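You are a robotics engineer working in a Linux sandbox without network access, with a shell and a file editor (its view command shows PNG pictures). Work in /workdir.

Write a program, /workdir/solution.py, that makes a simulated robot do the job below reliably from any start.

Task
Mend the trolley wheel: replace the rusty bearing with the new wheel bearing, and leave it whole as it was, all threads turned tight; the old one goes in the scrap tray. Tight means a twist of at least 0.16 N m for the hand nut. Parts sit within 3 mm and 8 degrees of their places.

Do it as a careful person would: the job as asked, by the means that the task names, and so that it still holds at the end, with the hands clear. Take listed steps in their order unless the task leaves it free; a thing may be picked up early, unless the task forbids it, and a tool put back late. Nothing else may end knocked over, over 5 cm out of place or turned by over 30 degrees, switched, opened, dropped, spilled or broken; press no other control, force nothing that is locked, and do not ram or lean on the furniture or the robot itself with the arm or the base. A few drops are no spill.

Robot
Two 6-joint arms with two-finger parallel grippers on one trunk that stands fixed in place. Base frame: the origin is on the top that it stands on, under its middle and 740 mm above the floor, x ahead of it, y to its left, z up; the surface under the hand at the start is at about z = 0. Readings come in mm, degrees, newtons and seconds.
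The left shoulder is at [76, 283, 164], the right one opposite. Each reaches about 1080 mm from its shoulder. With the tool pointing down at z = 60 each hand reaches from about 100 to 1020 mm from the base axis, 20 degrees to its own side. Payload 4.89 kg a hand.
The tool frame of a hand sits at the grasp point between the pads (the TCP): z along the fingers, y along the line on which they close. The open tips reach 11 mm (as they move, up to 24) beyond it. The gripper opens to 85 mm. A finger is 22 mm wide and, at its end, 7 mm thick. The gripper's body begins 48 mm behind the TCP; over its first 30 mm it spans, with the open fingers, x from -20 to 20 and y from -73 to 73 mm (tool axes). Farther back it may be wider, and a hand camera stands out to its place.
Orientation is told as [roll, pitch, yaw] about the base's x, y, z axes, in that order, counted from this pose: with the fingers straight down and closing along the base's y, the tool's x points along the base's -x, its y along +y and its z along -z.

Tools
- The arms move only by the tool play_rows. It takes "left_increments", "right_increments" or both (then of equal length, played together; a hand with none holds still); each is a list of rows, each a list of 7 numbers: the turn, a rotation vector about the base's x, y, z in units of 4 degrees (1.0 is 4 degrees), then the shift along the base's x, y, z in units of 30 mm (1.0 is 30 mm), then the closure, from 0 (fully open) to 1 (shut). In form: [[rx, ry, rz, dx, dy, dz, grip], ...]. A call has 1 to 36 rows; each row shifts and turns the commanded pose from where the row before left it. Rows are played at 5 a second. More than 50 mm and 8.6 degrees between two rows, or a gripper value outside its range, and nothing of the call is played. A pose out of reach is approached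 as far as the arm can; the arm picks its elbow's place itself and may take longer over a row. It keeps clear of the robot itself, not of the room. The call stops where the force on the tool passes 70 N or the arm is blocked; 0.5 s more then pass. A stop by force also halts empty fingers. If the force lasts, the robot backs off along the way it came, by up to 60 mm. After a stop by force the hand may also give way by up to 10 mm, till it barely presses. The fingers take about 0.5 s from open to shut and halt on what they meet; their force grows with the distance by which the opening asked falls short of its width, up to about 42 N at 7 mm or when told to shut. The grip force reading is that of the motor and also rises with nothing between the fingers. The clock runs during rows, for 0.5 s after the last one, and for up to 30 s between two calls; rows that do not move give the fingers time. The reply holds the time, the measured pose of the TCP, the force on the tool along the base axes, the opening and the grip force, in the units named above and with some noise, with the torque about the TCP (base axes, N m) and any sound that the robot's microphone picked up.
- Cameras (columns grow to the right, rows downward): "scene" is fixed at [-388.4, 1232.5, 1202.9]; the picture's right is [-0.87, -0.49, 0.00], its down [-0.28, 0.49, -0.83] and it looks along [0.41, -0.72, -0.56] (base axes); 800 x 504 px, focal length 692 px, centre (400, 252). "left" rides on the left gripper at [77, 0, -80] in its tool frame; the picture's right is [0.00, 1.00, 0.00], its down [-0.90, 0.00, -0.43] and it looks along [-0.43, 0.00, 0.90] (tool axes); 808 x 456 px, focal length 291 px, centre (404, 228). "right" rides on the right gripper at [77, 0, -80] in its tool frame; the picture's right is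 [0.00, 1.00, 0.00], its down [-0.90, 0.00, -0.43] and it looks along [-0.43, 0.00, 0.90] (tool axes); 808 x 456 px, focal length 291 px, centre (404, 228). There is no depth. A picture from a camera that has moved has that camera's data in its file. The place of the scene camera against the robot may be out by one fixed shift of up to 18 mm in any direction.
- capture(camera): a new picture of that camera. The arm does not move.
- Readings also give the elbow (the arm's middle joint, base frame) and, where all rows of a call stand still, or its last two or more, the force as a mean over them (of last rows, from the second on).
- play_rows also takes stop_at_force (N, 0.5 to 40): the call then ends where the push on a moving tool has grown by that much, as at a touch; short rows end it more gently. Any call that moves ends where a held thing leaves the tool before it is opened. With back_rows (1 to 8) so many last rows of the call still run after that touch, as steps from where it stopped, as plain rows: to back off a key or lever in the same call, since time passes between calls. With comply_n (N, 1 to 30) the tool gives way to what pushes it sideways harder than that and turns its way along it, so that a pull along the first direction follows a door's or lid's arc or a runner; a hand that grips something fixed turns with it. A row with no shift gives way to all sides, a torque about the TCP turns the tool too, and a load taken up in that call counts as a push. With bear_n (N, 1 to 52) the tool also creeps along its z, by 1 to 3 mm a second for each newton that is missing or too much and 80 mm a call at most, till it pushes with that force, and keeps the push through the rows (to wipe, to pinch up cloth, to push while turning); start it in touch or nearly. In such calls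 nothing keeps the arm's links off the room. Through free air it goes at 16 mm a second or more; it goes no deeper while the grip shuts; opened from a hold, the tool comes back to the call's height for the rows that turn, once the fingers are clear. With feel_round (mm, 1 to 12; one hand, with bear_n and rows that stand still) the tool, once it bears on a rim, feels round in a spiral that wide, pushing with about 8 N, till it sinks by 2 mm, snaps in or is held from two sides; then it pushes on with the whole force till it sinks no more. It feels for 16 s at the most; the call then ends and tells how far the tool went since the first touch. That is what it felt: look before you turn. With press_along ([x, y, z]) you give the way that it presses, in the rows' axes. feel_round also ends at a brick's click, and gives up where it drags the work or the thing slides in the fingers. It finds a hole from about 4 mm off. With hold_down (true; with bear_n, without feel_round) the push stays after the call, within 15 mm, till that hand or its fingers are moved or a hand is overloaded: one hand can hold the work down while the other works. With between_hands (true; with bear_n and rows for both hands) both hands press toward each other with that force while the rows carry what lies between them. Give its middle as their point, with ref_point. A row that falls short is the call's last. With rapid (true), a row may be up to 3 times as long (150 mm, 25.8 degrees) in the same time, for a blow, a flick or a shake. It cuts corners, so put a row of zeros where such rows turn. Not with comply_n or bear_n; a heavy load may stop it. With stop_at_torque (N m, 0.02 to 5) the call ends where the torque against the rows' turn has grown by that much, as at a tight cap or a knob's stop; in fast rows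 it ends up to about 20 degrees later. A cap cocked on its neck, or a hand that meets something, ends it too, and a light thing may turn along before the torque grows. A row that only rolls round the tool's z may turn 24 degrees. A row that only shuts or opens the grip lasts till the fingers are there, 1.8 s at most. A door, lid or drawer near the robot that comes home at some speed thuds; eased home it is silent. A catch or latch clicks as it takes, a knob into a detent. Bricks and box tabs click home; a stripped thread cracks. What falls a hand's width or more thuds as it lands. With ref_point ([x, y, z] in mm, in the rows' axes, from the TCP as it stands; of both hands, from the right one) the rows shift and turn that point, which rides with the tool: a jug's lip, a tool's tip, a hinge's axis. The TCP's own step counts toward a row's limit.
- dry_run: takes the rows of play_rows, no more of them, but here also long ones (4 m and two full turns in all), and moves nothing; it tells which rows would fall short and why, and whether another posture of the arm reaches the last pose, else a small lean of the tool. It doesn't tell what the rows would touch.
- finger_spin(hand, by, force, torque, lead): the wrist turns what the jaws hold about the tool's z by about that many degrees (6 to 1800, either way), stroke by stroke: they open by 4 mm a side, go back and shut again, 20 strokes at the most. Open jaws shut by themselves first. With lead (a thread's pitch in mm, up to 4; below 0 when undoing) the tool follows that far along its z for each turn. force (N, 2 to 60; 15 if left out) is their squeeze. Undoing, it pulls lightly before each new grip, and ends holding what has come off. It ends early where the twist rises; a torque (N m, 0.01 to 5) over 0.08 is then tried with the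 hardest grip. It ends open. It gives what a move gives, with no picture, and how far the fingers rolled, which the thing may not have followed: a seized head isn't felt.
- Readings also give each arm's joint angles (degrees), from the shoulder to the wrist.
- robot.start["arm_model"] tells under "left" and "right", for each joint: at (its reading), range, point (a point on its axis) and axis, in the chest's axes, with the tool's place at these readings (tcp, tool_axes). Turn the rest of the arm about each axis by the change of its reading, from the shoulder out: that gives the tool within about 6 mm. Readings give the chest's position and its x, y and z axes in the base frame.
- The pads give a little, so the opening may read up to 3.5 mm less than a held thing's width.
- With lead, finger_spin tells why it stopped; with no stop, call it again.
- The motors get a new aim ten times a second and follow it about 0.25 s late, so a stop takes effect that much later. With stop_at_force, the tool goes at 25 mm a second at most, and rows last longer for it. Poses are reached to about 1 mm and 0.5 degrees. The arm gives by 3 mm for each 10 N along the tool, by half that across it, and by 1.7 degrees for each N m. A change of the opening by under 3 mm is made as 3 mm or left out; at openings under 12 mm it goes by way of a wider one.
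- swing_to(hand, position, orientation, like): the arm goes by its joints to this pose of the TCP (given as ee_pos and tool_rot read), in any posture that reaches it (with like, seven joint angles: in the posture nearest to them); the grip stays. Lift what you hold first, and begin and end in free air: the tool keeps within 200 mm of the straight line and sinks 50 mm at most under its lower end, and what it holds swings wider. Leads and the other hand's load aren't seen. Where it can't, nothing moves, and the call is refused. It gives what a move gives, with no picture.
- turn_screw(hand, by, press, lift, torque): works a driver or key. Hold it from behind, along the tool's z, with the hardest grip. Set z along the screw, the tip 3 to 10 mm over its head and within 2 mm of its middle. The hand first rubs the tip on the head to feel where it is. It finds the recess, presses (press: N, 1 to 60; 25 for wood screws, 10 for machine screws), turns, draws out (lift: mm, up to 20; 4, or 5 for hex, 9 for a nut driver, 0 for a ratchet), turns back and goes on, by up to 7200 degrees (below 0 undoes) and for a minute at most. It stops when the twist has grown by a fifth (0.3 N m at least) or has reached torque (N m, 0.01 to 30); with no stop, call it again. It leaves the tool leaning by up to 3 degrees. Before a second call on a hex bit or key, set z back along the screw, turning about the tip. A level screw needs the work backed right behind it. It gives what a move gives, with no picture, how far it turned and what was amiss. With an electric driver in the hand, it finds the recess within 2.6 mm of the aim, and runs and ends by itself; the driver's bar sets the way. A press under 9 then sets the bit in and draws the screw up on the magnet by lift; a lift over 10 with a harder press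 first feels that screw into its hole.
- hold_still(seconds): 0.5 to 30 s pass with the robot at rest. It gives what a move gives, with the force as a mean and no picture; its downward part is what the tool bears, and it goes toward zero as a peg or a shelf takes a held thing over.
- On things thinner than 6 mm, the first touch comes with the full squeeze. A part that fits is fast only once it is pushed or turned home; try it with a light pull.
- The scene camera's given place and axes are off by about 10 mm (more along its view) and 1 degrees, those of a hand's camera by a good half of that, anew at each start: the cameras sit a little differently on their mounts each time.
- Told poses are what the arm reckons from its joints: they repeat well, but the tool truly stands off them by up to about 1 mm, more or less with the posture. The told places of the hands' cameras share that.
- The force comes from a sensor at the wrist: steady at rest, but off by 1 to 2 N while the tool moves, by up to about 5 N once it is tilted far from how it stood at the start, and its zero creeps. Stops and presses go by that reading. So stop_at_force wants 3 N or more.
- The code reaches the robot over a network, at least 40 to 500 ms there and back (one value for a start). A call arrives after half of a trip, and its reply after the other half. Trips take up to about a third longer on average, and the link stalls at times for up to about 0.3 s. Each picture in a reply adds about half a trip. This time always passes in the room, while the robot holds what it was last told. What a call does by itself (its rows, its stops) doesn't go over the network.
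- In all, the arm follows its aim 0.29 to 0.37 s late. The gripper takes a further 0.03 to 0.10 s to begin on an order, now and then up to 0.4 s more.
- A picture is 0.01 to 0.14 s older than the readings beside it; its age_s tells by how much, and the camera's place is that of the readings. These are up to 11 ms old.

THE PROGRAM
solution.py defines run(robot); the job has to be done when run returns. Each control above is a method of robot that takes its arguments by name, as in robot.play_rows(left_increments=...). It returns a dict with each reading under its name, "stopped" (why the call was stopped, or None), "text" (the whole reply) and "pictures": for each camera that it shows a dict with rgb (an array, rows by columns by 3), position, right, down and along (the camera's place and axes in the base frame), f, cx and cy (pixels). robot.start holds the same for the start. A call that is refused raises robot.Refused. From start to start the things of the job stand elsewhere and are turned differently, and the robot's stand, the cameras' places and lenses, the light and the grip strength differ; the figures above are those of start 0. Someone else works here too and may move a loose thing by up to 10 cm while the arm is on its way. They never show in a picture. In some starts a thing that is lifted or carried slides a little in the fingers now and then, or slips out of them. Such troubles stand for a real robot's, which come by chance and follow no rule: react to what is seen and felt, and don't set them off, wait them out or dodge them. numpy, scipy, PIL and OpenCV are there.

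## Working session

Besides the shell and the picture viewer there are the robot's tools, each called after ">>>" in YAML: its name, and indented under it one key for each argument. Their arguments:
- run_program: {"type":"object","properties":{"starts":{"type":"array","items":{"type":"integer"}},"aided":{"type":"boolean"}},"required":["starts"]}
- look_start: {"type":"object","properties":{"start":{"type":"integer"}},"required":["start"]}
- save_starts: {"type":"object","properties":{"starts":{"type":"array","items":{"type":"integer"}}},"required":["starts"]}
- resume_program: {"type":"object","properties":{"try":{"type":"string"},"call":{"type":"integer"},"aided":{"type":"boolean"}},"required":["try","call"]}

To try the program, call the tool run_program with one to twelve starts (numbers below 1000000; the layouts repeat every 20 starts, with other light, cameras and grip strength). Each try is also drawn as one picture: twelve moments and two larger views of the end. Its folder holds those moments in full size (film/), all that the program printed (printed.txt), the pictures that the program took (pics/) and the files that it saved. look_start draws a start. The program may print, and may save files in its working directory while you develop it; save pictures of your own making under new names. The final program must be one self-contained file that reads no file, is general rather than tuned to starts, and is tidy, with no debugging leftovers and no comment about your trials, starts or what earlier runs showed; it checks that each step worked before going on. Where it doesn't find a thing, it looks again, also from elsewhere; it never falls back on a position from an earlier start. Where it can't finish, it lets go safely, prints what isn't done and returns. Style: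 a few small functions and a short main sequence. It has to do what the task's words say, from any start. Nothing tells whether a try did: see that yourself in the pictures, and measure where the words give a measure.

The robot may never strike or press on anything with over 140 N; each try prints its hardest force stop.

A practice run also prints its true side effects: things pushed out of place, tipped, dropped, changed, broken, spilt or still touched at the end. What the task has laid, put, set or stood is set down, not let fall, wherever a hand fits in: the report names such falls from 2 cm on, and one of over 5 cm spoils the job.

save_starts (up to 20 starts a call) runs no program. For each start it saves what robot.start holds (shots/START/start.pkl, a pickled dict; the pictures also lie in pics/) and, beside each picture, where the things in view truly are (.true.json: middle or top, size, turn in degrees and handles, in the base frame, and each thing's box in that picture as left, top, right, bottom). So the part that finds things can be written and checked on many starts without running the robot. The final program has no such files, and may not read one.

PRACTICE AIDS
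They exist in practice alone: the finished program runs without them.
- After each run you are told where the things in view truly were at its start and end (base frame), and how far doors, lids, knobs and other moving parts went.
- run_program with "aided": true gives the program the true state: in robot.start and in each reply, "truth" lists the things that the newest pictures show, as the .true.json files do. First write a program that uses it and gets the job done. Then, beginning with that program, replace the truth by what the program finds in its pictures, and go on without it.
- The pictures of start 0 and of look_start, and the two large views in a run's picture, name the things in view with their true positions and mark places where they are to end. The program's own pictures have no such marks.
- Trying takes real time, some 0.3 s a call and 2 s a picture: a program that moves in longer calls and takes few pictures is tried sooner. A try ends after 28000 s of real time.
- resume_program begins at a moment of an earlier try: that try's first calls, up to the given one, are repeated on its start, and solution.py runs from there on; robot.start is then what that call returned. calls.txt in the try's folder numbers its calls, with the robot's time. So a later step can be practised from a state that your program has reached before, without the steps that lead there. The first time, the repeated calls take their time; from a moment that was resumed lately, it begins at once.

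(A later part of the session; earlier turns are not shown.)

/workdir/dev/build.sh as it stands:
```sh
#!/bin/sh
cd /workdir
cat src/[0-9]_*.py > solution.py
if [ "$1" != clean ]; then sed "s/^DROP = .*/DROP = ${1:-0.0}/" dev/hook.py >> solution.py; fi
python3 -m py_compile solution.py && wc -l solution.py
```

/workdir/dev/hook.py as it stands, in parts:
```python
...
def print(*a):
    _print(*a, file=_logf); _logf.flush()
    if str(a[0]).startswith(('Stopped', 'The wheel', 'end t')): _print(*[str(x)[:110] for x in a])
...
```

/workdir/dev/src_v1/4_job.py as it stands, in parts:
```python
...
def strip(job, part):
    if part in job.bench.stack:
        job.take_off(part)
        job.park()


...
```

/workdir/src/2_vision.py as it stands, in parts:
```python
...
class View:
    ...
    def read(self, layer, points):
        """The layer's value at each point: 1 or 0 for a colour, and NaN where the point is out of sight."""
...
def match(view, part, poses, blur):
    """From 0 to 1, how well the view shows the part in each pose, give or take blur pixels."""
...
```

View /tmp/a.png

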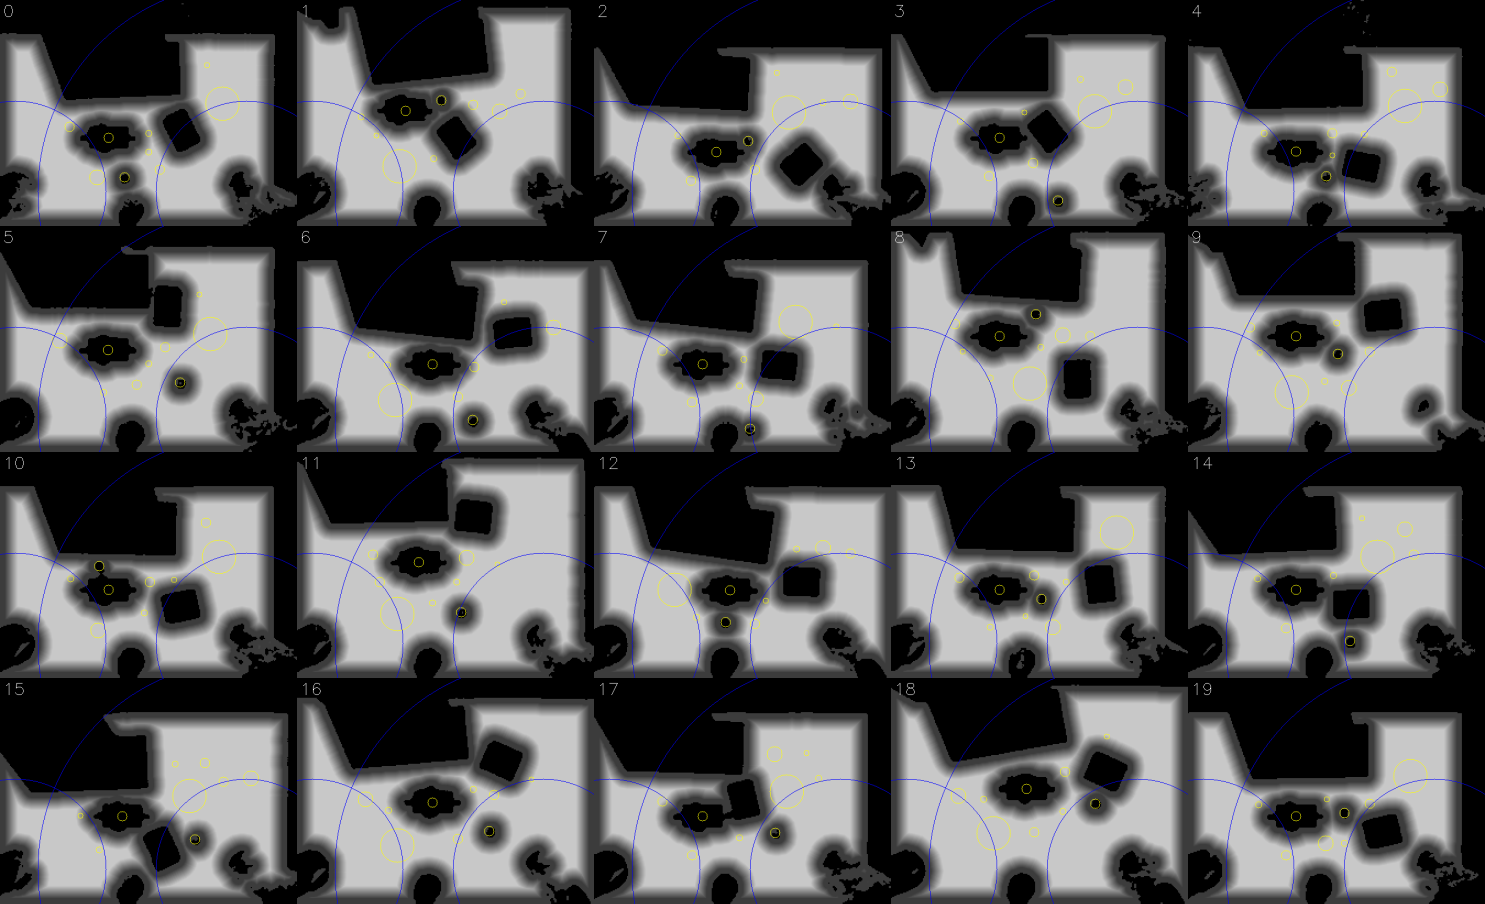

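```bash
cd /workdir && dev/build.sh 0.1; cat > dev/sum.py <<'E'
import sys,glob,re
for r in sorted(glob.glob('/workdir/runs/%s_start*'%sys.argv[1]),key=lambda r:int(r.split('start')[1])):
    if len(sys.argv)>2 and r.split('start')[1] not in sys.argv[2:]: continue
    print('---',r.split('/')[-1]); last=''; L=open(r+'/log.txt').read().splitlines(); show=0
    for l in L:
        l=re.sub(r'\s+',' ',l).strip()
        if l.startswith('**'): print('  ',re.sub(r' row.*from','',l)); show=0
        elif l.startswith('!!'):
            m=re.match(r'!! (\w+)\(.*\) (the .*?|there.*?|some.*?) \[.*call (\d+)',l)
            t=(m[1]+': '+m[2]) if m else l[:100]
            if 'not in the fingers' not in t or not last.startswith('**'): print('   !!',t,m[3] if m else '')
        elif l.startswith('== search') and 'new bearing,_) t' in l and not last: pass
        elif l.startswith('== search'): show=1
        elif l.startswith('==') and show: print('      found',prev[4:130]); show=0
        elif l.startswith(('Stopped','The wheel')): print('  ',l[:70])
        if l.startswith('see'): prev=l
        if l.startswith(('**','!!')): last=l
E
```

```text
1108 solution.py
```

>>> run_program:
  starts: [21,22,24,25,26,27,28,29,30,33]
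  aided: true

```text
start 21: the program ran to its end; ended at 1210 s after 734 calls; force stops 0; side effects: none; picture: runs/024_start21/film.png
truly, at the start (base frame, mm): wheel bearing middle [391.0, -49.0, 10.0], turned 136.0 degrees; thread guard middle [354.0, 82.0, 32.0], turned -90.0 degrees; thread guard middle [354.0, 82.0, 113.0], turned -90.0 degrees; spoked wheel middle [354.0, 82.0, 72.0], turned -90.0 degrees; axle collar middle [354.0, 82.0, 123.0], turned -90.0 degrees; hand nut middle [354.0, 82.0, 135.0], turned -90.0 degrees; hub cap middle [354.0, 82.0, 156.0], turned -90.0 degrees; scrap tray top [260.0, -102.0, 4.0], turned 37.0 degrees; leaflet middle [567.0, 0.0, 133.0], turned -83.0 degrees; scrap tray middle [260.0, -102.0, 15.0], turned 37.0 degrees
truly, at the end (base frame, mm): wheel bearing middle [354.0, 82.0, 47.0], turned 121.0 degrees; thread guard middle [354.0, 82.0, 32.0], turned -90.0 degrees; thread guard middle [354.0, 82.0, 113.0], turned -92.0 degrees; spoked wheel middle [354.0, 82.0, 72.0], turned -90.0 degrees; axle collar middle [354.0, 82.0, 123.0], turned -91.0 degrees; hand nut middle [354.0, 82.0, 135.0], turned -128.0 degrees; hub cap middle [354.0, 82.0, 156.0], turned -90.0 degrees; rusty bearing middle [260.0, -101.0, 14.0], turned -60.0 degrees; scrap tray top [260.0, -102.0, 4.0], turned 37.0 degrees; leaflet middle [567.0, 0.0, 133.0], turned -83.0 degrees; scrap tray middle [260.0, -102.0, 15.0], turned 37.0 degrees
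The wheel is mended and the rusty bearing is in the scrap tray.
end t 1209.7 calls 734 test drops 5 cpu 48

start 22: the program ran to its end; ended at 1508 s after 793 calls; force stops 0; side effects: none; picture: runs/024_start22/film.png
truly, at the start (base frame, mm): thread guard middle [204.0, 32.0, 113.0], turned -90.0 degrees; spoked wheel middle [204.0, 32.0, 72.0], turned -90.0 degrees; axle collar middle [204.0, 32.0, 123.0], turned -90.0 degrees; hand nut middle [204.0, 32.0, 135.0], turned -90.0 degrees; hub cap middle [204.0, 32.0, 156.0], turned -90.0 degrees; scrap tray top [162.0, -270.0, 4.0], turned 132.0 degrees; leaflet middle [459.0, 124.0, 133.0], turned -93.0 degrees
truly, at the end (base frame, mm): thread guard middle [204.0, 32.0, 113.0], turned -90.0 degrees; spoked wheel middle [204.0, 32.0, 72.0], turned -90.0 degrees; axle collar middle [204.0, 32.0, 123.0], turned -4.0 degrees; hand nut middle [184.0, -15.0, 94.0], turned 16.0 degrees; hub cap middle [263.0, 171.0, 10.0], turned -75.0 degrees; rusty bearing middle [164.0, -270.0, 14.0], turned -15.0 degrees; scrap tray middle [162.0, -270.0, 15.0], turned 132.0 degrees; leaflet middle [459.0, 124.0, 133.0], turned -93.0 degrees
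Stopped, as the hand nut is not in the fingers. Not done: refit the hand nut, refit the hub cap
end t 1507.8 calls 793 test drops 4 cpu 47

start 24: the program ran to its end; ended at 1630 s after 830 calls; force stops 0; side effects: none; picture: runs/024_start24/film.png
truly, at the start (base frame, mm): wheel bearing middle [115.0, -27.0, 10.0], turned -17.0 degrees; thread guard middle [204.0, 82.0, 32.0], turned -90.0 degrees; thread guard middle [204.0, 82.0, 113.0], turned -90.0 degrees; spoked wheel middle [204.0, 82.0, 72.0], turned -90.0 degrees; axle collar middle [204.0, 82.0, 123.0], turned -90.0 degrees; hand nut middle [204.0, 82.0, 135.0], turned -90.0 degrees; hub cap middle [204.0, 82.0, 156.0], turned -90.0 degrees; scrap tray top [156.0, -151.0, 4.0], turned 78.0 degrees; leaflet middle [459.0, 51.0, 133.0], turned -88.0 degrees
truly, at the end (base frame, mm): thread guard middle [204.0, 82.0, 32.0], turned -91.0 degrees; thread guard middle [204.0, 82.0, 113.0], turned -90.0 degrees; spoked wheel middle [204.0, 82.0, 72.0], turned -100.0 degrees; axle collar middle [204.0, 82.0, 123.0], turned -90.0 degrees; hand nut middle [204.0, 82.0, 135.0], turned -153.0 degrees; hub cap middle [204.0, 82.0, 156.0], turned 135.0 degrees; rusty bearing middle [155.0, -152.0, 14.0], turned -42.0 degrees; scrap tray top [156.0, -151.0, 4.0], turned 78.0 degrees; leaflet middle [459.0, 51.0, 133.0], turned -88.0 degrees; scrap tray middle [156.0, -151.0, 15.0], turned 78.0 degrees
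The wheel is mended and the rusty bearing is in the scrap tray.
end t 1630.1 calls 830 test drops 4 cpu 61

start 25: the program ran to its end; ended at 1594 s after 1347 calls; force stops 0; side effects: none; picture: runs/024_start25/film.png
truly, at the start (base frame, mm): wheel bearing middle [186.0, -180.0, 10.0], turned 53.0 degrees; thread guard middle [304.0, 82.0, 113.0], turned -90.0 degrees; spoked wheel middle [304.0, 82.0, 72.0], turned -90.0 degrees; hand nut middle [304.0, 82.0, 135.0], turned -90.0 degrees; hub cap middle [304.0, 82.0, 156.0], turned -90.0 degrees; scrap tray top [456.0, -131.0, 4.0], turned -3.0 degrees; leaflet middle [552.0, 147.0, 133.0], turned -90.0 degrees; scrap tray middle [456.0, -131.0, 15.0], turned -3.0 degrees
truly, at the end (base frame, mm): thread guard middle [305.0, 82.0, 113.0], turned -90.0 degrees; spoked wheel middle [305.0, 82.0, 72.0], turned -88.0 degrees; axle collar middle [304.0, 82.0, 123.0], turned -89.0 degrees; hand nut middle [59.0, 30.0, 8.0], turned -21.0 degrees; rusty bearing middle [457.0, -131.0, 14.0], turned -90.0 degrees; scrap tray top [457.0, -131.0, 4.0], turned -3.0 degrees
Stopped, as the hand nut is not where it was seen. Not done: refit the hand nut, refit the hub cap
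end t 1593.9 calls 1347 test drops 5 cpu 91

start 26: the program ran to its end; ended at 773 s after 439 calls; force stops 0; side effects: none; picture: runs/024_start26/film.png
truly, at the start (base frame, mm): wheel bearing middle [51.0, -163.0, 10.0], turned -113.0 degrees; thread guard middle [254.0, -18.0, 113.0], turned -90.0 degrees; spoked wheel middle [254.0, -18.0, 72.0], turned -90.0 degrees; hand nut middle [254.0, -18.0, 135.0], turned -90.0 degrees; hub cap middle [254.0, -18.0, 156.0], turned -90.0 degrees; scrap tray top [366.0, -302.0, 4.0], turned -84.0 degrees; leaflet middle [460.0, 37.0, 133.0], turned -96.0 degrees; scrap tray middle [366.0, -302.0, 15.0], turned -84.0 degrees
truly, at the end (base frame, mm): thread guard middle [254.0, -18.0, 113.0], turned -90.0 degrees; spoked wheel middle [255.0, -17.0, 72.0], turned -90.0 degrees; hand nut middle [254.0, -18.0, 135.0], turned -155.0 degrees; hub cap middle [254.0, -18.0, 156.0], turned -90.0 degrees; rusty bearing middle [365.0, -302.0, 14.0], turned -90.0 degrees; scrap tray top [366.0, -302.0, 4.0], turned -84.0 degrees; leaflet middle [460.0, 37.0, 133.0], turned -96.0 degrees; scrap tray middle [366.0, -302.0, 15.0], turned -84.0 degrees
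The wheel is mended and the rusty bearing is in the scrap tray.
end t 773.4 calls 439 test drops 1 cpu 25

start 27: the program ran to its end; ended at 699 s after 499 calls; force stops 0; side effects: none; picture: runs/024_start27/film.png
truly, at the start (base frame, mm): wheel bearing middle [18.0, -91.0, 10.0], turned 9.0 degrees; thread guard middle [254.0, 82.0, 113.0], turned -90.0 degrees; spoked wheel middle [254.0, 82.0, 72.0], turned -90.0 degrees; axle collar middle [254.0, 82.0, 123.0], turned -90.0 degrees; hand nut middle [254.0, 82.0, 135.0], turned -90.0 degrees; hub cap middle [254.0, 82.0, 156.0], turned -90.0 degrees; light switch rocker middle [636.0, 600.0, 453.0], turned to 7.0 degrees (shut -7.0, open 7.0); leaflet middle [486.0, 99.0, 133.0], turned -96.0 degrees; scrap tray middle [251.0, -193.0, 15.0], turned -95.0 degrees
truly, at the end (base frame, mm): wheel bearing middle [18.0, -91.0, 10.0], turned 9.0 degrees; wheel bearing middle [254.0, 82.0, 98.0], turned -90.0 degrees; thread guard middle [198.0, -9.0, 9.0], turned -91.0 degrees; spoked wheel middle [254.0, 82.0, 72.0], turned -90.0 degrees; axle collar middle [268.0, -72.0, 5.0], turned -120.0 degrees; hand nut middle [300.0, 224.0, 8.0], turned -129.0 degrees; hub cap middle [184.0, -57.0, 10.0], turned -68.0 degrees; scrap tray top [251.0, -193.0, 4.0], turned -95.0 degrees; scrap tray middle [251.0, -193.0, 15.0], turned -95.0 degrees; light switch rocker middle [636.0, 600.0, 453.0], turned to 7.0 degrees (shut -7.0, open 7.0); leaflet middle [486.0, 99.0, 133.0], turned -96.0 degrees
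truly, parts that move: light switch rocker turns from -7 (shut) to 7 (open) degrees: 7 at the start, 7 to 7 on the way, 7 at the end
Stopped, as the thread guard does not stay put. Not done: take off the thread guard, take off the upper bearing, take off the wheel, take off the spacer, scrap the rust
end t 699.4 calls 499 test drops 2 cpu 39

start 28: the program ran to its end; ended at 1038 s after 617 calls; force stops 0; side effects: none; picture: runs/024_start28/film.png
truly, at the start (base frame, mm): wheel bearing middle [434.0, -50.0, 10.0], turned 2.0 degrees; wheel bearing middle [354.0, 82.0, 98.0], turned -90.0 degrees; thread guard middle [354.0, 82.0, 32.0], turned -90.0 degrees; thread guard middle [354.0, 82.0, 113.0], turned -90.0 degrees; spoked wheel middle [354.0, 82.0, 72.0], turned -90.0 degrees; axle collar middle [354.0, 82.0, 123.0], turned -90.0 degrees; hand nut middle [354.0, 82.0, 135.0], turned -90.0 degrees; hub cap middle [354.0, 82.0, 156.0], turned -90.0 degrees; leaflet middle [589.0, -1.0, 133.0], turned -94.0 degrees
truly, at the end (base frame, mm): wheel bearing middle [354.0, 82.0, 47.0], turned 17.0 degrees; wheel bearing middle [354.0, 82.0, 98.0], turned -90.0 degrees; thread guard middle [354.0, 82.0, 32.0], turned -91.0 degrees; thread guard middle [354.0, 82.0, 113.0], turned -90.0 degrees; spoked wheel middle [354.0, 82.0, 72.0], turned -90.0 degrees; axle collar middle [354.0, 82.0, 123.0], turned -90.0 degrees; hand nut middle [354.0, 82.0, 135.0], turned -122.0 degrees; hub cap middle [354.0, 82.0, 156.0], turned -123.0 degrees; rusty bearing middle [208.0, -197.0, 14.0], turned -45.0 degrees; scrap tray top [207.0, -197.0, 4.0], turned -179.0 degrees; leaflet middle [589.0, -1.0, 133.0], turned -94.0 degrees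; scrap tray middle [207.0, -197.0, 15.0], turned -179.0 degrees
The wheel is mended and the rusty bearing is in the scrap tray.
end t 1038.2 calls 617 test drops 5 cpu 49

start 29: the program ran to its end; ended at 752 s after 847 calls; force stops 0; side effects: none; picture: runs/024_start29/film.png
truly, at the start (base frame, mm): wheel bearing middle [290.0, -70.0, 10.0], turned 148.0 degrees; wheel bearing middle [354.0, 82.0, 98.0], turned -90.0 degrees; thread guard middle [354.0, 82.0, 32.0], turned -90.0 degrees; thread guard middle [354.0, 82.0, 113.0], turned -90.0 degrees; spoked wheel middle [354.0, 82.0, 72.0], turned -90.0 degrees; axle collar middle [354.0, 82.0, 123.0], turned -90.0 degrees; hand nut middle [354.0, 82.0, 135.0], turned -90.0 degrees; hub cap middle [354.0, 82.0, 156.0], turned -90.0 degrees; scrap tray top [427.0, -229.0, 4.0], turned -84.0 degrees; leaflet middle [600.0, 82.0, 133.0], turned -89.0 degrees; scrap tray middle [427.0, -229.0, 15.0], turned -84.0 degrees
truly, at the end (base frame, mm): wheel bearing middle [290.0, -70.0, 10.0], turned 148.0 degrees; wheel bearing middle [300.0, -184.0, 10.0], turned -90.0 degrees; thread guard middle [354.0, 82.0, 32.0], turned -90.0 degrees; thread guard middle [168.0, -108.0, 6.0], turned -90.0 degrees; spacer tube middle [354.0, 82.0, 72.0], turned -90.0 degrees; spoked wheel middle [202.0, 196.0, 27.0], turned -90.0 degrees; axle collar middle [193.0, -20.0, 5.0], turned -90.0 degrees; hand nut middle [388.0, 248.0, 8.0], turned -138.0 degrees; hub cap middle [400.0, -68.0, 10.0], turned -105.0 degrees; rusty bearing middle [354.0, 82.0, 47.0], turned -90.0 degrees; scrap tray top [427.0, -229.0, 4.0], turned -84.0 degrees; leaflet middle [600.0, 82.0, 133.0], turned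 -89.0 degrees
Stopped, as the wheel is out of reach. Not done: take off the wheel, take off the spacer, scrap the rusty bearing, refit the new bearing, refit the spacer, ref
end t 751.6 calls 847 test drops 1 cpu 58

start 30: the program ran to its end; ended at 1070 s after 2875 calls; force stops 0; side effects: none; picture: runs/024_start30/film.png
truly, at the start (base frame, mm): wheel bearing middle [341.0, 115.0, 10.0], turned -77.0 degrees; wheel bearing middle [254.0, 82.0, 98.0], turned -90.0 degrees; thread guard middle [254.0, 82.0, 32.0], turned -90.0 degrees; thread guard middle [254.0, 82.0, 113.0], turned -90.0 degrees; spoked wheel middle [254.0, 82.0, 72.0], turned -90.0 degrees; axle collar middle [254.0, 82.0, 123.0], turned -90.0 degrees; hand nut middle [254.0, 82.0, 135.0], turned -90.0 degrees; hub cap middle [254.0, 82.0, 156.0], turned -90.0 degrees; leaflet middle [480.0, 48.0, 133.0], turned -91.0 degrees
truly, at the end (base frame, mm): wheel bearing middle [341.0, 115.0, 10.0], turned -77.0 degrees; thread guard middle [456.0, -440.0, 6.0], turned -90.0 degrees; hand nut middle [288.0, -60.0, 8.0], turned 152.0 degrees; hub cap middle [171.0, -48.0, 10.0], turned -90.0 degrees; blue piston middle [289.0, -785.0, 30.0], turned 90.0 degrees; red piston middle [289.0, -845.0, 30.0], turned 90.0 degrees
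Stopped, as the scrap tray is not to be seen. Not done: take off the upper bearing, take off the wheel, take off the spacer, scrap the rusty bearing, refit the new be
end t 1070.5 calls 2875 test drops 1 cpu 351

start 33: the program ran to its end; ended at 1573 s after 1230 calls; force stops 0; side effects: none; picture: runs/024_start33/film.png
truly, at the start (base frame, mm): wheel bearing middle [254.0, 82.0, 98.0], turned -90.0 degrees; thread guard middle [254.0, 82.0, 32.0], turned -90.0 degrees; thread guard middle [254.0, 82.0, 113.0], turned -90.0 degrees; spoked wheel middle [254.0, 82.0, 72.0], turned -90.0 degrees; axle collar middle [254.0, 82.0, 123.0], turned -90.0 degrees; hand nut middle [254.0, 82.0, 135.0], turned -90.0 degrees; hub cap middle [254.0, 82.0, 156.0], turned -90.0 degrees; rusty bearing middle [254.0, 82.0, 47.0], turned -90.0 degrees; scrap tray top [275.0, -279.0, 4.0], turned -173.0 degrees; leaflet middle [493.0, 22.0, 133.0], turned -91.0 degrees; light switch rocker middle [636.0, 600.0, 453.0], turned to 7.0 degrees (shut -7.0, open 7.0); scrap tray middle [275.0, -279.0, 15.0], turned -173.0 degrees
truly, at the end (base frame, mm): wheel bearing middle [254.0, 82.0, 47.0], turned -94.0 degrees; wheel bearing middle [254.0, 82.0, 98.0], turned -89.0 degrees; thread guard middle [254.0, 82.0, 32.0], turned -89.0 degrees; thread guard middle [254.0, 82.0, 113.0], turned -90.0 degrees; spoked wheel middle [254.0, 81.0, 72.0], turned -47.0 degrees; axle collar middle [220.0, 91.0, 86.0], turned 66.0 degrees; hand nut middle [304.0, 228.0, 8.0], turned -53.0 degrees; hub cap middle [195.0, -203.0, 10.0], turned -84.0 degrees; rusty bearing middle [278.0, -286.0, 14.0], turned -74.0 degrees; scrap tray top [275.0, -285.0,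 4.0], turned -177.0 degrees; leaflet middle [499.0, 22.0, 133.0], turned -90.0 degrees
truly, parts that move: light switch rocker turns from -7 (shut) to 7 (open) degrees: 7 at the start, 7 to 7 on the way, 7 at the end
Stopped, as the axle collar is not where it was seen. Not done: refit the axle collar, refit the hand nut, refit the hub cap
end t 1573.4 calls 1230 test drops 4 cpu 95
```

```bash
cd /workdir && wc -l src/* && cat src/1_head.py && cat dev/build.sh && cat dev/sum.py
```

```text
  220 src/1_head.py
  235 src/2_vision.py
  210 src/3_hand.py
  370 src/4_job.py
 1035 total
"""Mend the trolley wheel: strip the axle, scrap the rusty bearing, build up again with the new one.

The right arm does the work and sees with its own camera. Lengths are in mm, angles in degrees.
A pose is (x, y, z, pitch, yaw): of the TCP for the hand, of the middle for a part.
"""
from contextlib import suppress
from dataclasses import dataclass
from itertools import islice

import cv2
import numpy as np
from scipy.ndimage import maximum_filter1d
from scipy.optimize import least_squares
from scipy.spatial.transform import Rotation

AXLE_TOP = 157
THREAD_PITCH = 1.75
THREAD_LENGTH = 11  # how far the nut travels from the thread's start to its seat
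TRAY_SIZE = (130, 100, 30)
TRAY_FLOOR = 4
LEAFLET_SIZE = (193, 420, 265)
LEAFLET_SLOPE = 2.0
BRACKET_TOP = 26
RIM_TOP = 87  # of the wheel on the axle
LEAN = -33  # the hand's pitch at which the palm passes beside the axle
PITCHES = (0, 20, -20, LEAN, 40, -40, 57, 70)  # at which the hand can work at the table
YAWS = range(-165, 226, 15)
HOVER = 65  # the last stretch down is made slowly, by feel
SPARE = 14  # of the open fingers over a part's width
SEEN, FAINT = 0.38, 0.26  # the least match that counts as seeing a part: anywhere, and where it is expected
STROKE = 166  # the wrist joint turns the nut from this far on one side to as far on the other
TIGHT = 0.24  # N m, well above the least twist that counts
UP = np.array([0, 0, 1.0, 0, 0])


class Trouble(Exception):
    """A step did not work."""


# Geometry

def spin(section, count=24, phase=0.0):
    """The (radius, height) vectors of a section, each turned to so many angles round the z axis."""
    radius, height = np.reshape(section, (-1, 2)).T[..., None]
    angle = 2 * np.pi * (np.arange(count) + phase) / count
    return np.stack([radius * np.cos(angle), radius * np.sin(angle), height + 0 * angle], -1).reshape(-1, 3)


def lattice(*axes):
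    """Every combination of the values given for each axis, one to a row."""
    return np.stack(np.meshgrid(*axes, indexing='ij'), -1).reshape(-1, len(axes)).astype(float)


def around(centre, reach, step):
    offsets = np.arange(-reach, reach + step / 2, step)
    return lattice(offsets, offsets) + centre[:2]


def apart(a, b):
    """The distance between places as seen from above."""
    return np.linalg.norm(np.asarray(a)[..., :2] - np.asarray(b)[..., :2], axis=-1)


def unit(vectors):
    return vectors / np.maximum(np.linalg.norm(vectors, axis=-1, keepdims=True), 1e-9)


def placed(points, places):
    """The points of a level model at each place (x, y) or (x, y, yaw)."""
    yaw = np.radians(places[:, 2:3]) if places.shape[1] > 2 else np.zeros((len(places), 1))
    x, y, z = points.T
    return np.stack([places[:, :1] + x * np.cos(yaw) - y * np.sin(yaw),
                     places[:, 1:2] + x * np.sin(yaw) + y * np.cos(yaw), z + 0 * yaw], -1)


def local(points, place):
    """The x and y of points in the axes of a thing at (x, y, yaw)."""
    x, y, yaw = points[..., 0] - place[0], points[..., 1] - place[1], np.radians(place[2])
    return x * np.cos(yaw) + y * np.sin(yaw), y * np.cos(yaw) - x * np.sin(yaw)


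def tilted(poses):
    """A part's axes in the base frame."""
    return Rotation.from_euler('yz', poses[..., 3:], degrees=True)


def attitude(pitch, yaw, roll=0):
    """The tool's axes in the base frame."""
    return Rotation.from_euler('xyz', [roll, pitch, yaw], degrees=True) * Rotation.from_rotvec([0, np.pi, 0])


def fingertip(width):
    """How far the fingertips reach beyond the TCP at this opening."""
    return np.sqrt(57.5 ** 2 - (width / 2 - 5.5) ** 2) - 33


def finger_reach(width, pitch):
    """How far the lowest corner of a finger is below the TCP."""
    return fingertip(width) * np.cos(np.radians(pitch)) + 11 * abs(np.sin(np.radians(pitch)))


def finger_points(width, side):
    """Points on one finger and its linkage, in the tool frame."""
    tip, inner = fingertip(width), width / 2
    sections = [(tip, 11, inner, inner + 7), (tip - 18, 11, inner, inner + 10),
                (tip - 36, 13, inner, inner + 16), (tip - 50, 19, inner, inner + 32), (-48, 20, 0, 73)]
    return np.vstack([lattice([-x, 0, x], side * np.linspace(near, far, 3), [z]) for z, x, near, far in sections])


# The parts

@dataclass
class Grip:
    """How the hand holds a part: its pitch against the part's, and the part's middle in the tool frame."""
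    part: 'Part'
    width: float
    pitch: float
    offset: np.ndarray

    def hand_at(self, pose):
        pitch = pose[3] + self.pitch
        return np.r_[pose[:3] - attitude(pitch, pose[4]).apply(self.offset), pitch, pose[4]]

    def part_at(self, pose):
        return np.r_[pose[:3] + attitude(*pose[3:]).apply(self.offset), pose[3] - self.pitch, pose[4]]

    def righting(self):
        """The hand's pitches, first those that leave the part nearest to its right way up."""
        return sorted(PITCHES, key=lambda pitch: self.part.lean(pitch - self.pitch))


class Part:
    """A round part, the way up that it goes on the axle.

    profile: (radius, height, colour from there on) from the bore on top round to the bore underneath.
    seat: the height of its underside on the axle. rests: the pitches at which it can lie still.
    width, hold, pitch, ahead: the grip that takes it along the axle; the fingertips are hold above
    its underside, with its axis ahead of their middle.
    """

    def __init__(self, name, profile, seat, rests, width, hold, pitch=0, ahead=0):
        self.name, self.rests = name, rests
        self.radius, self.height = np.max([corner[:2] for corner in profile], 0)
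        self.section = np.array([corner[:2] for corner in profile]) - [0, self.height / 2]
        self.seat = seat + self.height / 2
        self.reversible = 180 not in rests
        rise = attitude(pitch, 0).inv().apply([0, 0, self.height / 2 - hold])
        self.grip = Grip(self, width, pitch, rise + [ahead, 0, fingertip(width)])
        self.model([corner[2] for corner in profile[:-1]])

    def model(self, colours):
        """Sample the faces, and the lines between them with the normals on their two sides."""
        runs = np.diff(self.section, axis=0)
        normals = unit(runs[:, ::-1] * [-1, 1])
        counts = np.ceil(np.linalg.norm(runs, axis=1) / 6).astype(int)
        band = np.repeat(np.arange(len(runs)), counts)
        middles = self.section[band] + runs[band] * np.concatenate([(np.arange(n) + 0.5) / n for n in counts])[:, None]
        self.faces, self.normals = spin(middles, 12), spin(normals[band], 12)
        self.colours = np.repeat(np.array(colours)[band], 12)
        before, after = np.r_[0, :len(runs)], np.r_[:len(runs), len(runs) - 1]
        convex = (runs[before] * normals[after]).sum(1) >= 0
        before, after = before[convex], after[convex]
        crease = ((normals[before] * normals[after]).sum(1) < 0.5) | (before == after)
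        crease |= np.array(colours)[before] != np.array(colours)[after]
        self.lines = np.vstack([spin(self.section[convex]), spin(middles)])
        self.tangents = np.vstack([spin([(1, 0)] * len(before), phase=6), spin(runs[band])])
        self.sides = [np.vstack([spin(normals[side]), spin(normals[band], phase=phase)])
                      for side, phase in ((before, -0.5), (after, 0.5))]
        self.creases = np.repeat(np.r_[crease, np.zeros(len(band), bool)], 24)

    def depth(self, pitch):
        """How far the part reaches below its middle at this pitch."""
        return (self.section @ [abs(np.sin(np.radians(pitch))), -np.cos(np.radians(pitch))]).max()

    def lean(self, pitch):
        """By how much this pitch is off the part's right way up."""
        off = abs((pitch + 180) % 360 - 180)
        return min(off, 180 - off) if self.reversible else off

    def points(self, pose):
        return tilted(pose).apply(spin(self.section, 12)) + pose[:3]

    def loose_grip(self, pitch, hand_pitch):
        """A grip round the part's widest, as deep as what it lies on allows."""
        width = 2 * self.radius
        below = finger_reach(width, hand_pitch) - (fingertip(width) - 9) * np.cos(np.radians(hand_pitch))
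        drop = attitude(hand_pitch, 0).inv().apply([0, 0, min(0, self.depth(pitch) - 1.5 - below)])
        return Grip(self, width, hand_pitch - pitch, drop + [0, 0, fingertip(width) - 9])


def washer(bore, radius, height, colour, side):
    return [(bore, height, colour), (radius, height, side), (radius, 0, colour), (bore, 0, '')]


def bearing(metal, side, seal):
    return [(6.3, 19, metal), (8.5, 19, seal), (12, 19, metal), (14.4, 19, side), (14.4, 8, metal), (19, 8, side),
            (19, 0, metal), (14, 0, seal), (9, 0, metal), (6.3, 0, '')]


def upended(profile):
    top = max(height for _, height, _ in profile)
    return [(radius, top - height, profile[i - 1][2]) for i, (radius, height, _) in enumerate(profile)][::-1]


TYRE = [(14.7, 54, 'dark'), (22, 54, 'dark'), (22, 42, 'dark'), (49.7, 42, 'grey'), (57, 41, 'grey'),
        (61.5, 35, 'grey'), (62.5, 27, 'grey')]
DOME = [(0.1, 20.4, 'red'), (6, 20, 'red'), (10.5, 18, 'red'), (13, 15.3, 'red'), (13.8, 12.5, 'red'),
        (13.8, 0, 'red'), (6.2, 0, '')]
DISC = [(6.7, 11, 'yellow'), (15.5, 11, 'yellow'), (15.5, 6, 'yellow'), (28, 6, 'yellow'), (28, 0, 'yellow'),
        (6.7, 0, '')]
CAP = Part('hub cap', DOME, 145.5, (0, 90, 180), 28, 3)
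NUT = Part('hand nut', washer(6.4, 19.7, 15, 'grey', 'plain'), 128, (0,), 39.5, 2.5)
COLLAR = Part('axle collar', washer(6.7, 13, 9, 'grey', 'grey'), 118, (0,), 26, 2)
GUARD = Part('thread guard', DISC, 107, (0, 180), 56, 1.5)
TOP_BEARING = Part('upper bearing', upended(bearing('grey', 'plain', 'blue')), 88, (0, 80, 180), 38, 13)
WHEEL = Part('wheel', TYRE[:-1] + upended(TYRE), 45, (0,), 44, 46.5)
SPACER = Part('spacer', washer(6.7, 11, 32, 'yellow', 'yellow'), 56, (0, 90), 22, 16, LEAN, 4)
NEW_BEARING = Part('new bearing', bearing('grey', 'plain', 'blue'), 37, (0, 100, 180), 29, 12, LEAN, 7)
OLD_BEARING = Part('rusty bearing', bearing('rust', 'rust', 'plain'), 37, (0, 100, 180), 29, 12, LEAN, 7)
STACK = [OLD_BEARING, SPACER, WHEEL, TOP_BEARING, GUARD, COLLAR, NUT, CAP]
#!/bin/sh
cd /workdir
cat src/[0-9]_*.py > solution.py
if [ "$1" != clean ]; then sed "s/^DROP = .*/DROP = ${1:-0.0}/" dev/hook.py >> solution.py; fi
python3 -m py_compile solution.py && wc -l solution.py
import sys,glob,re
for r in sorted(glob.glob('/workdir/runs/%s_start*'%sys.argv[1]),key=lambda r:int(r.split('start')[1])):
    if len(sys.argv)>2 and r.split('start')[1] not in sys.argv[2:]: continue
    print('---',r.split('/')[-1]); last=''; L=open(r+'/log.txt').read().splitlines(); show=0
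    for l in L:
        l=re.sub(r'\s+',' ',l).strip()
        if l.startswith('**'): print('  ',re.sub(r' row.*from','',l)); show=0
        elif l.startswith('!!'):
            m=re.match(r'!! (\w+)\(.*\) (the .*?|there.*?|some.*?) \[.*call (\d+)',l)
            t=(m[1]+': '+m[2]) if m else l[:100]
            if 'not in the fingers' not in t or not last.startswith('**'): print('   !!',t,m[3] if m else '')
        elif l.startswith('== search') and 'new bearing,_) t' in l and not last: pass
        elif l.startswith('== search'): show=1
        elif l.startswith('==') and show: print('      found',prev[4:130]); show=0
        elif l.startswith(('Stopped','The wheel')): print('  ',l[:70])
        if l.startswith('see'): prev=l
        if l.startswith(('**','!!')): last=l
```

```bash
cd /workdir && cat src/2_vision.py
```

```text
# Seeing

CELLS = lattice(np.arange(-60, 760, 4), np.arange(-600, 480, 4))


class View:
    """One picture of the hand's camera.

    mount is the camera's shift and turn on its holder; screens are the points of solids that block its sight.
    """

    def __init__(self, picture, screens, mount):
        self.picture, self.mount = picture, mount
        rgb = cv2.GaussianBlur(picture['rgb'].astype(np.float32), (0, 0), 0.8)
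        red, yellow = np.moveaxis(-np.diff(np.log(rgb + 8)), -1, 0)
        green, warm, light = 0.4 * yellow - 0.6 * red, red + yellow, rgb.mean(-1)
        sample = (green > 0.08) & (abs(warm - 0.13) < 0.25) & (light > 45)
        tint, level = (np.median(warm[sample]), np.median(light[sample])) if sample.any() else (0.13, 100)
        masks = {'table': (green > 0.075) & (abs(warm - tint) < 0.17) & (light > 0.3 * level),
                 'red': (red > 0.55) & (yellow < 0.38 * red),
                 'rust': (red > 0.22) & (yellow > 0.38 * red) & (yellow < 1.6 * red),
                 'yellow': (yellow > 0.55) & (yellow > 1.6 * red),
                 'blue': warm - tint < -0.2,
                 'dark': light < 0.45 * level}
        masks['thing'] = ~masks['table']
        masks['not red'] = ~masks['red']
        masks['plain'] = np.float16(0.4) * ~(masks['red'] | masks['yellow'])
        masks['grey'] = masks['thing'] & ~masks['dark'] & (abs(warm - tint) < 0.3)
        self.level = level
        self.layers = {**masks, 'tone': np.log(rgb + 0.3 * level).astype(np.float16)}
        self.hidden = np.any([self.cover(points) for points in screens], 0)
        self.hidden[[0, -1]] = self.hidden[:, [0, -1]] = True

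    def camera(self):
        """Its place and its axes."""
        axes = np.array([self.picture[name] for name in ('right', 'down', 'along')]).T
        turn = Rotation.from_rotvec(self.mount[3:], degrees=True).as_matrix()
        return self.picture['position'] + axes @ self.mount[:3], axes @ turn

    def pixels(self, points):
        eye, axes = self.camera()
        ray = (points - eye) @ axes
        return ray[..., :2] / np.maximum(ray[..., 2:], 1) * self.picture['f'] + [self.picture['cx'], self.picture['cy']]

    def cover(self, points):
        """The mask of the convex hull of points."""
        mask = np.zeros(self.picture['rgb'].shape[:2], np.uint8)
        cv2.fillConvexPoly(mask, cv2.convexHull(self.pixels(points).round().astype(np.int32)), 1)
        return mask > 0

    def read(self, layer, points):
        """The layer's value at each point: 1 or 0 for a colour, and NaN where the point is out of sight."""
        u, v = np.moveaxis(self.pixels(points).round().astype(int), -1, 0)
        where = v.clip(0, self.hidden.shape[0] - 1), u.clip(0, self.hidden.shape[1] - 1)
        values = self.layers[layer][where].astype(np.float32)
        values[self.hidden[where]] = np.nan
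        return values


def best_place(views, probes, places):
    """The place that best shows the colours which the (points, colour) probes call for, and how well it does."""
    score = np.ones(len(places))
    for batch in np.array_split(np.arange(len(places)), 8):
        for points, name in probes:
            seen = np.hstack([view.read(name, placed(points, places[batch])) for view in views])
            score[batch] *= np.nansum(seen, 1) / np.maximum(np.isfinite(seen).sum(1), 0.7 * len(points))
    near = np.linalg.norm(places - places[score.argmax()], axis=1) < 10
    return places[near & (score >= 0.95 * score.max())].mean(0), score.max()


def share(which, values, count, weights=1.0):
    """For each of count poses the mean of its values; less where most of them are out of sight."""
    total, seen, whole = (np.bincount(which, weights * each, count)
                          for each in (np.nan_to_num(values), values >= 0, np.ones(len(which))))
    return total / np.maximum(seen, 0.7 * whole + 1e-6)


def face_match(view, part, poses, blur):
    """The share of the faces toward the camera that have their colour."""
    turns = tilted(poses)
    which, face = np.nonzero(unit(turns.inv().apply(view.camera()[0] - poses[:, :3])) @ part.normals.T > 0.3)
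    points = poses[which, :3] + np.einsum('nij,nj->ni', turns.as_matrix()[which], part.faces[face])
    colours, values = part.colours[face], np.zeros(len(face))
    for name in set(part.colours):
        values[colours == name] = view.read(name, points[colours == name])
    return share(which, values, len(poses), np.where(colours == 'plain', 0.2, 1))


def halo_match(view, part, poses, blur):
    """How well the part's colour ends where the part does."""
    eye, axes = view.camera()
    sight = unit(poses[:, :3] - eye)
    across = unit(np.cross(sight, axes[:, 1]))
    ring = spin((np.hypot(part.radius, part.height / 2) + blur + 1, 0), 16)
    points = poses[:, None, :3] + ring @ np.stack([across, np.cross(sight, across), sight], 1)
    return 1 - 0.7 * np.nansum(view.read(part.colours[0], points), 1) / len(ring)


def line_match(view, part, poses, blur):
    """The contrast across the part's outline and creases."""
    turns = tilted(poses)
    eyes = turns.inv().apply(view.camera()[0] - poses[:, :3])
    one, other = (eyes @ normals.T > (normals * part.lines).sum(1) for normals in part.sides)
    which, line = np.nonzero((one != other) | one & part.creases)
    sight = eyes[which] - part.lines[line]
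    across = unit(np.cross(part.tangents[line], sight)) * np.linalg.norm(sight, axis=1)[:, None] / view.picture['f']
    tones = [view.read('tone', poses[which, :3] + np.einsum('nij,nj->ni', turns.as_matrix()[which], points))
             for points in (part.lines[line] - blur * across, part.lines[line] + blur * across)]
    step = ((tones[0] - tones[1]) ** 2).sum(1) ** 0.75
    return share(which, step / (step + 0.1), len(poses))


def match(view, part, poses, blur):
    """From 0 to 1, how well the view shows the part in each pose, give or take blur pixels."""
    probe = spin([(0.55 * part.radius, 0), (0.85 * part.radius, 0)], 4)
    coloured = np.nansum(view.read(part.colours[0], poses[:, None, :3] + probe), 1) > 0
    usual = (poses[:, 3] == 0) & ((poses[:, 2] == part.seat) | (poses[:, 2] < part.height / 2 + 5))
    score = coloured * np.where(usual, 1, 0.9)
    for test, count in ((halo_match, len(poses)), (face_match, 3000), (line_match, 600)):
        score[np.argsort(-score)[count:]] = 0
        if score.any():
            score[score > 0] *= test(view, part, poses[score > 0], blur)
    return score


def agreed(views, part, poses, blur, witnesses):
    """The match of each pose in those few of the views that show it best."""
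    return np.sort([match(view, part, poses, blur) for view in views], 0)[-witnesses:].mean(0)


def sighting(views, part, poses, witnesses=1):
    """Where near the given poses the views show the part best, and how well they do."""
    if not views or not len(poses):
        return np.zeros(5), 0
    score, best, batches = np.zeros(len(poses)), [], len(poses) // 20000 + 1
    for first in range(batches):
        score[first::batches] = agreed(views, part, poses[first::batches], 3, witnesses)
    while len(best) < 10 and score.max() > 0:
        best.append(poses[score.argmax()])
        score[np.linalg.norm((poses - best[-1]) * [1, 1, 3, 1, 0.15], axis=1) < 10] = 0
    best, dice = np.array(best or poses[:1]), np.random.default_rng(0)
    for scale, blur in ((2, 3), (1.4, 2.5), (1, 2), (0.6, 1.5), (0.3, 1.2), (0.15, 1.2)):
        trials = best[:, None] + dice.normal(size=(len(best), 60, 5)) * scale * [1, 1, 0, 0, 5]
        trials[:, 0] = best
        score = agreed(views, part, trials.reshape(-1, 5), blur, witnesses).reshape(len(best), -1)
        best = trials[np.arange(len(best)), score.argmax(1)]
    return best[score.max(1).argmax()], score.max()


def resting(part, floors, pitches):
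    """The poses in which the part lies at these pitches on each of the (x, y, z) floors."""
    ways = [(0, 0, part.depth(pitch), pitch, yaw) for pitch in pitches
            for yaw in (range(0, 180 if part.reversible else 360, 30) if pitch % 180 else [0])]
    return (np.pad(floors, ((0, 0), (0, 2)))[:, None] + ways).reshape(-1, 5)


def bare_table(views):
    """For each of the cells, how far the views show bare table all round it."""
    bare = sum(view.read('table', np.pad(CELLS, ((0, 0), (0, 1)))) == 1 for view in views) > 0
    bare = cv2.medianBlur(bare.reshape(len(set(CELLS[:, 0])), -1).astype(np.uint8), 3)
    return 4 * cv2.distanceTransform(np.pad(bare, 1), cv2.DIST_L2, 5)[1:-1, 1:-1].ravel()


def find_axle(views):
    probes = [(spin((9, 160)), 'red'), (spin((25, 113)), 'yellow'), (spin((44, 82)), 'dark'), (spin((55, 86)), 'grey')]
    places = lattice(np.arange(100, 520, 3), np.arange(-300, 300, 3))
    return max((best_place([view], probes, places) for view in views), key=lambda found: found[1])


def find_bracket(views, axle):
    """The (x, y, yaw) of the bracket under the axle, from its two clamps."""
    probes = [(lattice([-6, 6], [-84, -76, 76, 84], [20]), 'thing'), (lattice([-30, 30], [-85, 85], [10]), 'table')]
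    return best_place(views, probes, lattice(axle[:1], axle[1:], np.arange(-90, 90, 3)))[0]


def find_tray(views, places):
    """The tray's (x, y, yaw) among rough places, and how well it fits."""
    def rim(grow):
        x, y, z = TRAY_SIZE[0] / 2 + grow, TRAY_SIZE[1] / 2 + grow, TRAY_SIZE[2]
        along = np.linspace(-0.85, 0.85, 6)
        return np.vstack([lattice(along * x, [-y, y], [z]), lattice([-x, x], along * y, [z])])

    xy, _ = best_place(views, [(spin((42, 30)), 'red'), (spin((92, 15)), 'not red')], places)
    places = lattice(*(value + np.arange(-24, 25, 3) for value in xy), np.arange(0, 180, 4))
    return best_place(views, [(rim(-5), 'red'), (rim(-15), 'red'), (rim(8), 'not red')], places)


def find_leaflet(views, axle):
    """The (x, y, yaw) of the middle of the leaflet's front edge, and how well it fits."""
    half, across = LEAFLET_SIZE[1] / 2, np.linspace(-200, 200, 14)
    rise = lattice([10, 30, 50], [-1, 1], [0])
    rise[:, 2] = rise[:, 0] * LEAFLET_SLOPE
    probes = [(lattice([4], across, [4 * LEAFLET_SLOPE]), 'thing'), (lattice([-7], across, [0]), 'table'),
              (rise * [1, half - 10, 1], 'thing'), (lattice([-7, 5], [-half - 14, half + 14], [0]), 'table')]
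    places = lattice(axle[0] + np.arange(60, 260, 5), axle[1] + np.arange(-240, 241, 10), np.arange(-18, 19, 2))
    return best_place(views, probes, places)


def reach_of_blob(view, name, points, directions):
    """How far the patch of colour that lies over the points reaches in each direction of the picture."""
    r, g, b = np.moveaxis(cv2.GaussianBlur(view.picture['rgb'].astype(np.float32), (0, 0), 0.8), -1, 0)
    strength = {'red': r - np.maximum(g, b), 'yellow': np.minimum(r, g) - b, 'dark': view.level - (r + g + b) / 3}[name]
    over = view.cover(points)
    if not over.any():
        raise Trouble('the wheel is out of sight')
    labels = cv2.connectedComponents((strength > np.percentile(strength[over], 75) / 2).astype(np.uint8))[1]
    label = np.bincount(labels[over], minlength=2)[1:].argmax() + 1
    return (np.argwhere(labels == label)[:, ::-1] @ directions.T).max(0, initial=-1e4) + 0.3


def calibrate(views, mount, axle):
    """Fit the camera's mount, in place, to the outlines of rim, guard and cap. Gives the axle and the misfit."""
    dome = [(13.8 * np.cos(t), 158.5 + 8.2 * np.sin(t)) for t in np.radians([0, 20, 40, 60, 80])]
    solids = {'dark': spin((49.7, 86.8), 36), 'yellow': spin([(28.4, 107.8), (28.4, 113.3)], 36),
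              'red': spin([(13.8, 145.9)] + dome, 36)}
    outlines = []
    for view in views:
        foot, top = view.pixels(np.array([[*axle, 88], [*axle, 166]]))
        for name, points in solids.items():
            directions = spin((1, 0), 18)[:, :2]
            if name != 'red':
                directions = directions[directions @ (top - foot) < 0.1 * np.linalg.norm(top - foot)]
            outlines.append((view, points, directions, reach_of_blob(view, name, points + [*axle, 0], directions)))

    def misfit(x):
        mount[:] = x[:6]
        return np.concatenate([(view.pixels(points + [*x[6:], 0]) @ directions.T).max(0) - reach
                               for view, points, directions, reach in outlines] + [x[:3] / 5, x[3:6] * 2])

    x = np.r_[mount, axle]
    for loss in ('soft_l1', 'cauchy'):
        x = least_squares(misfit, x, loss=loss, f_scale=0.7).x
    return x[6:], np.median(abs(misfit(x)))
```

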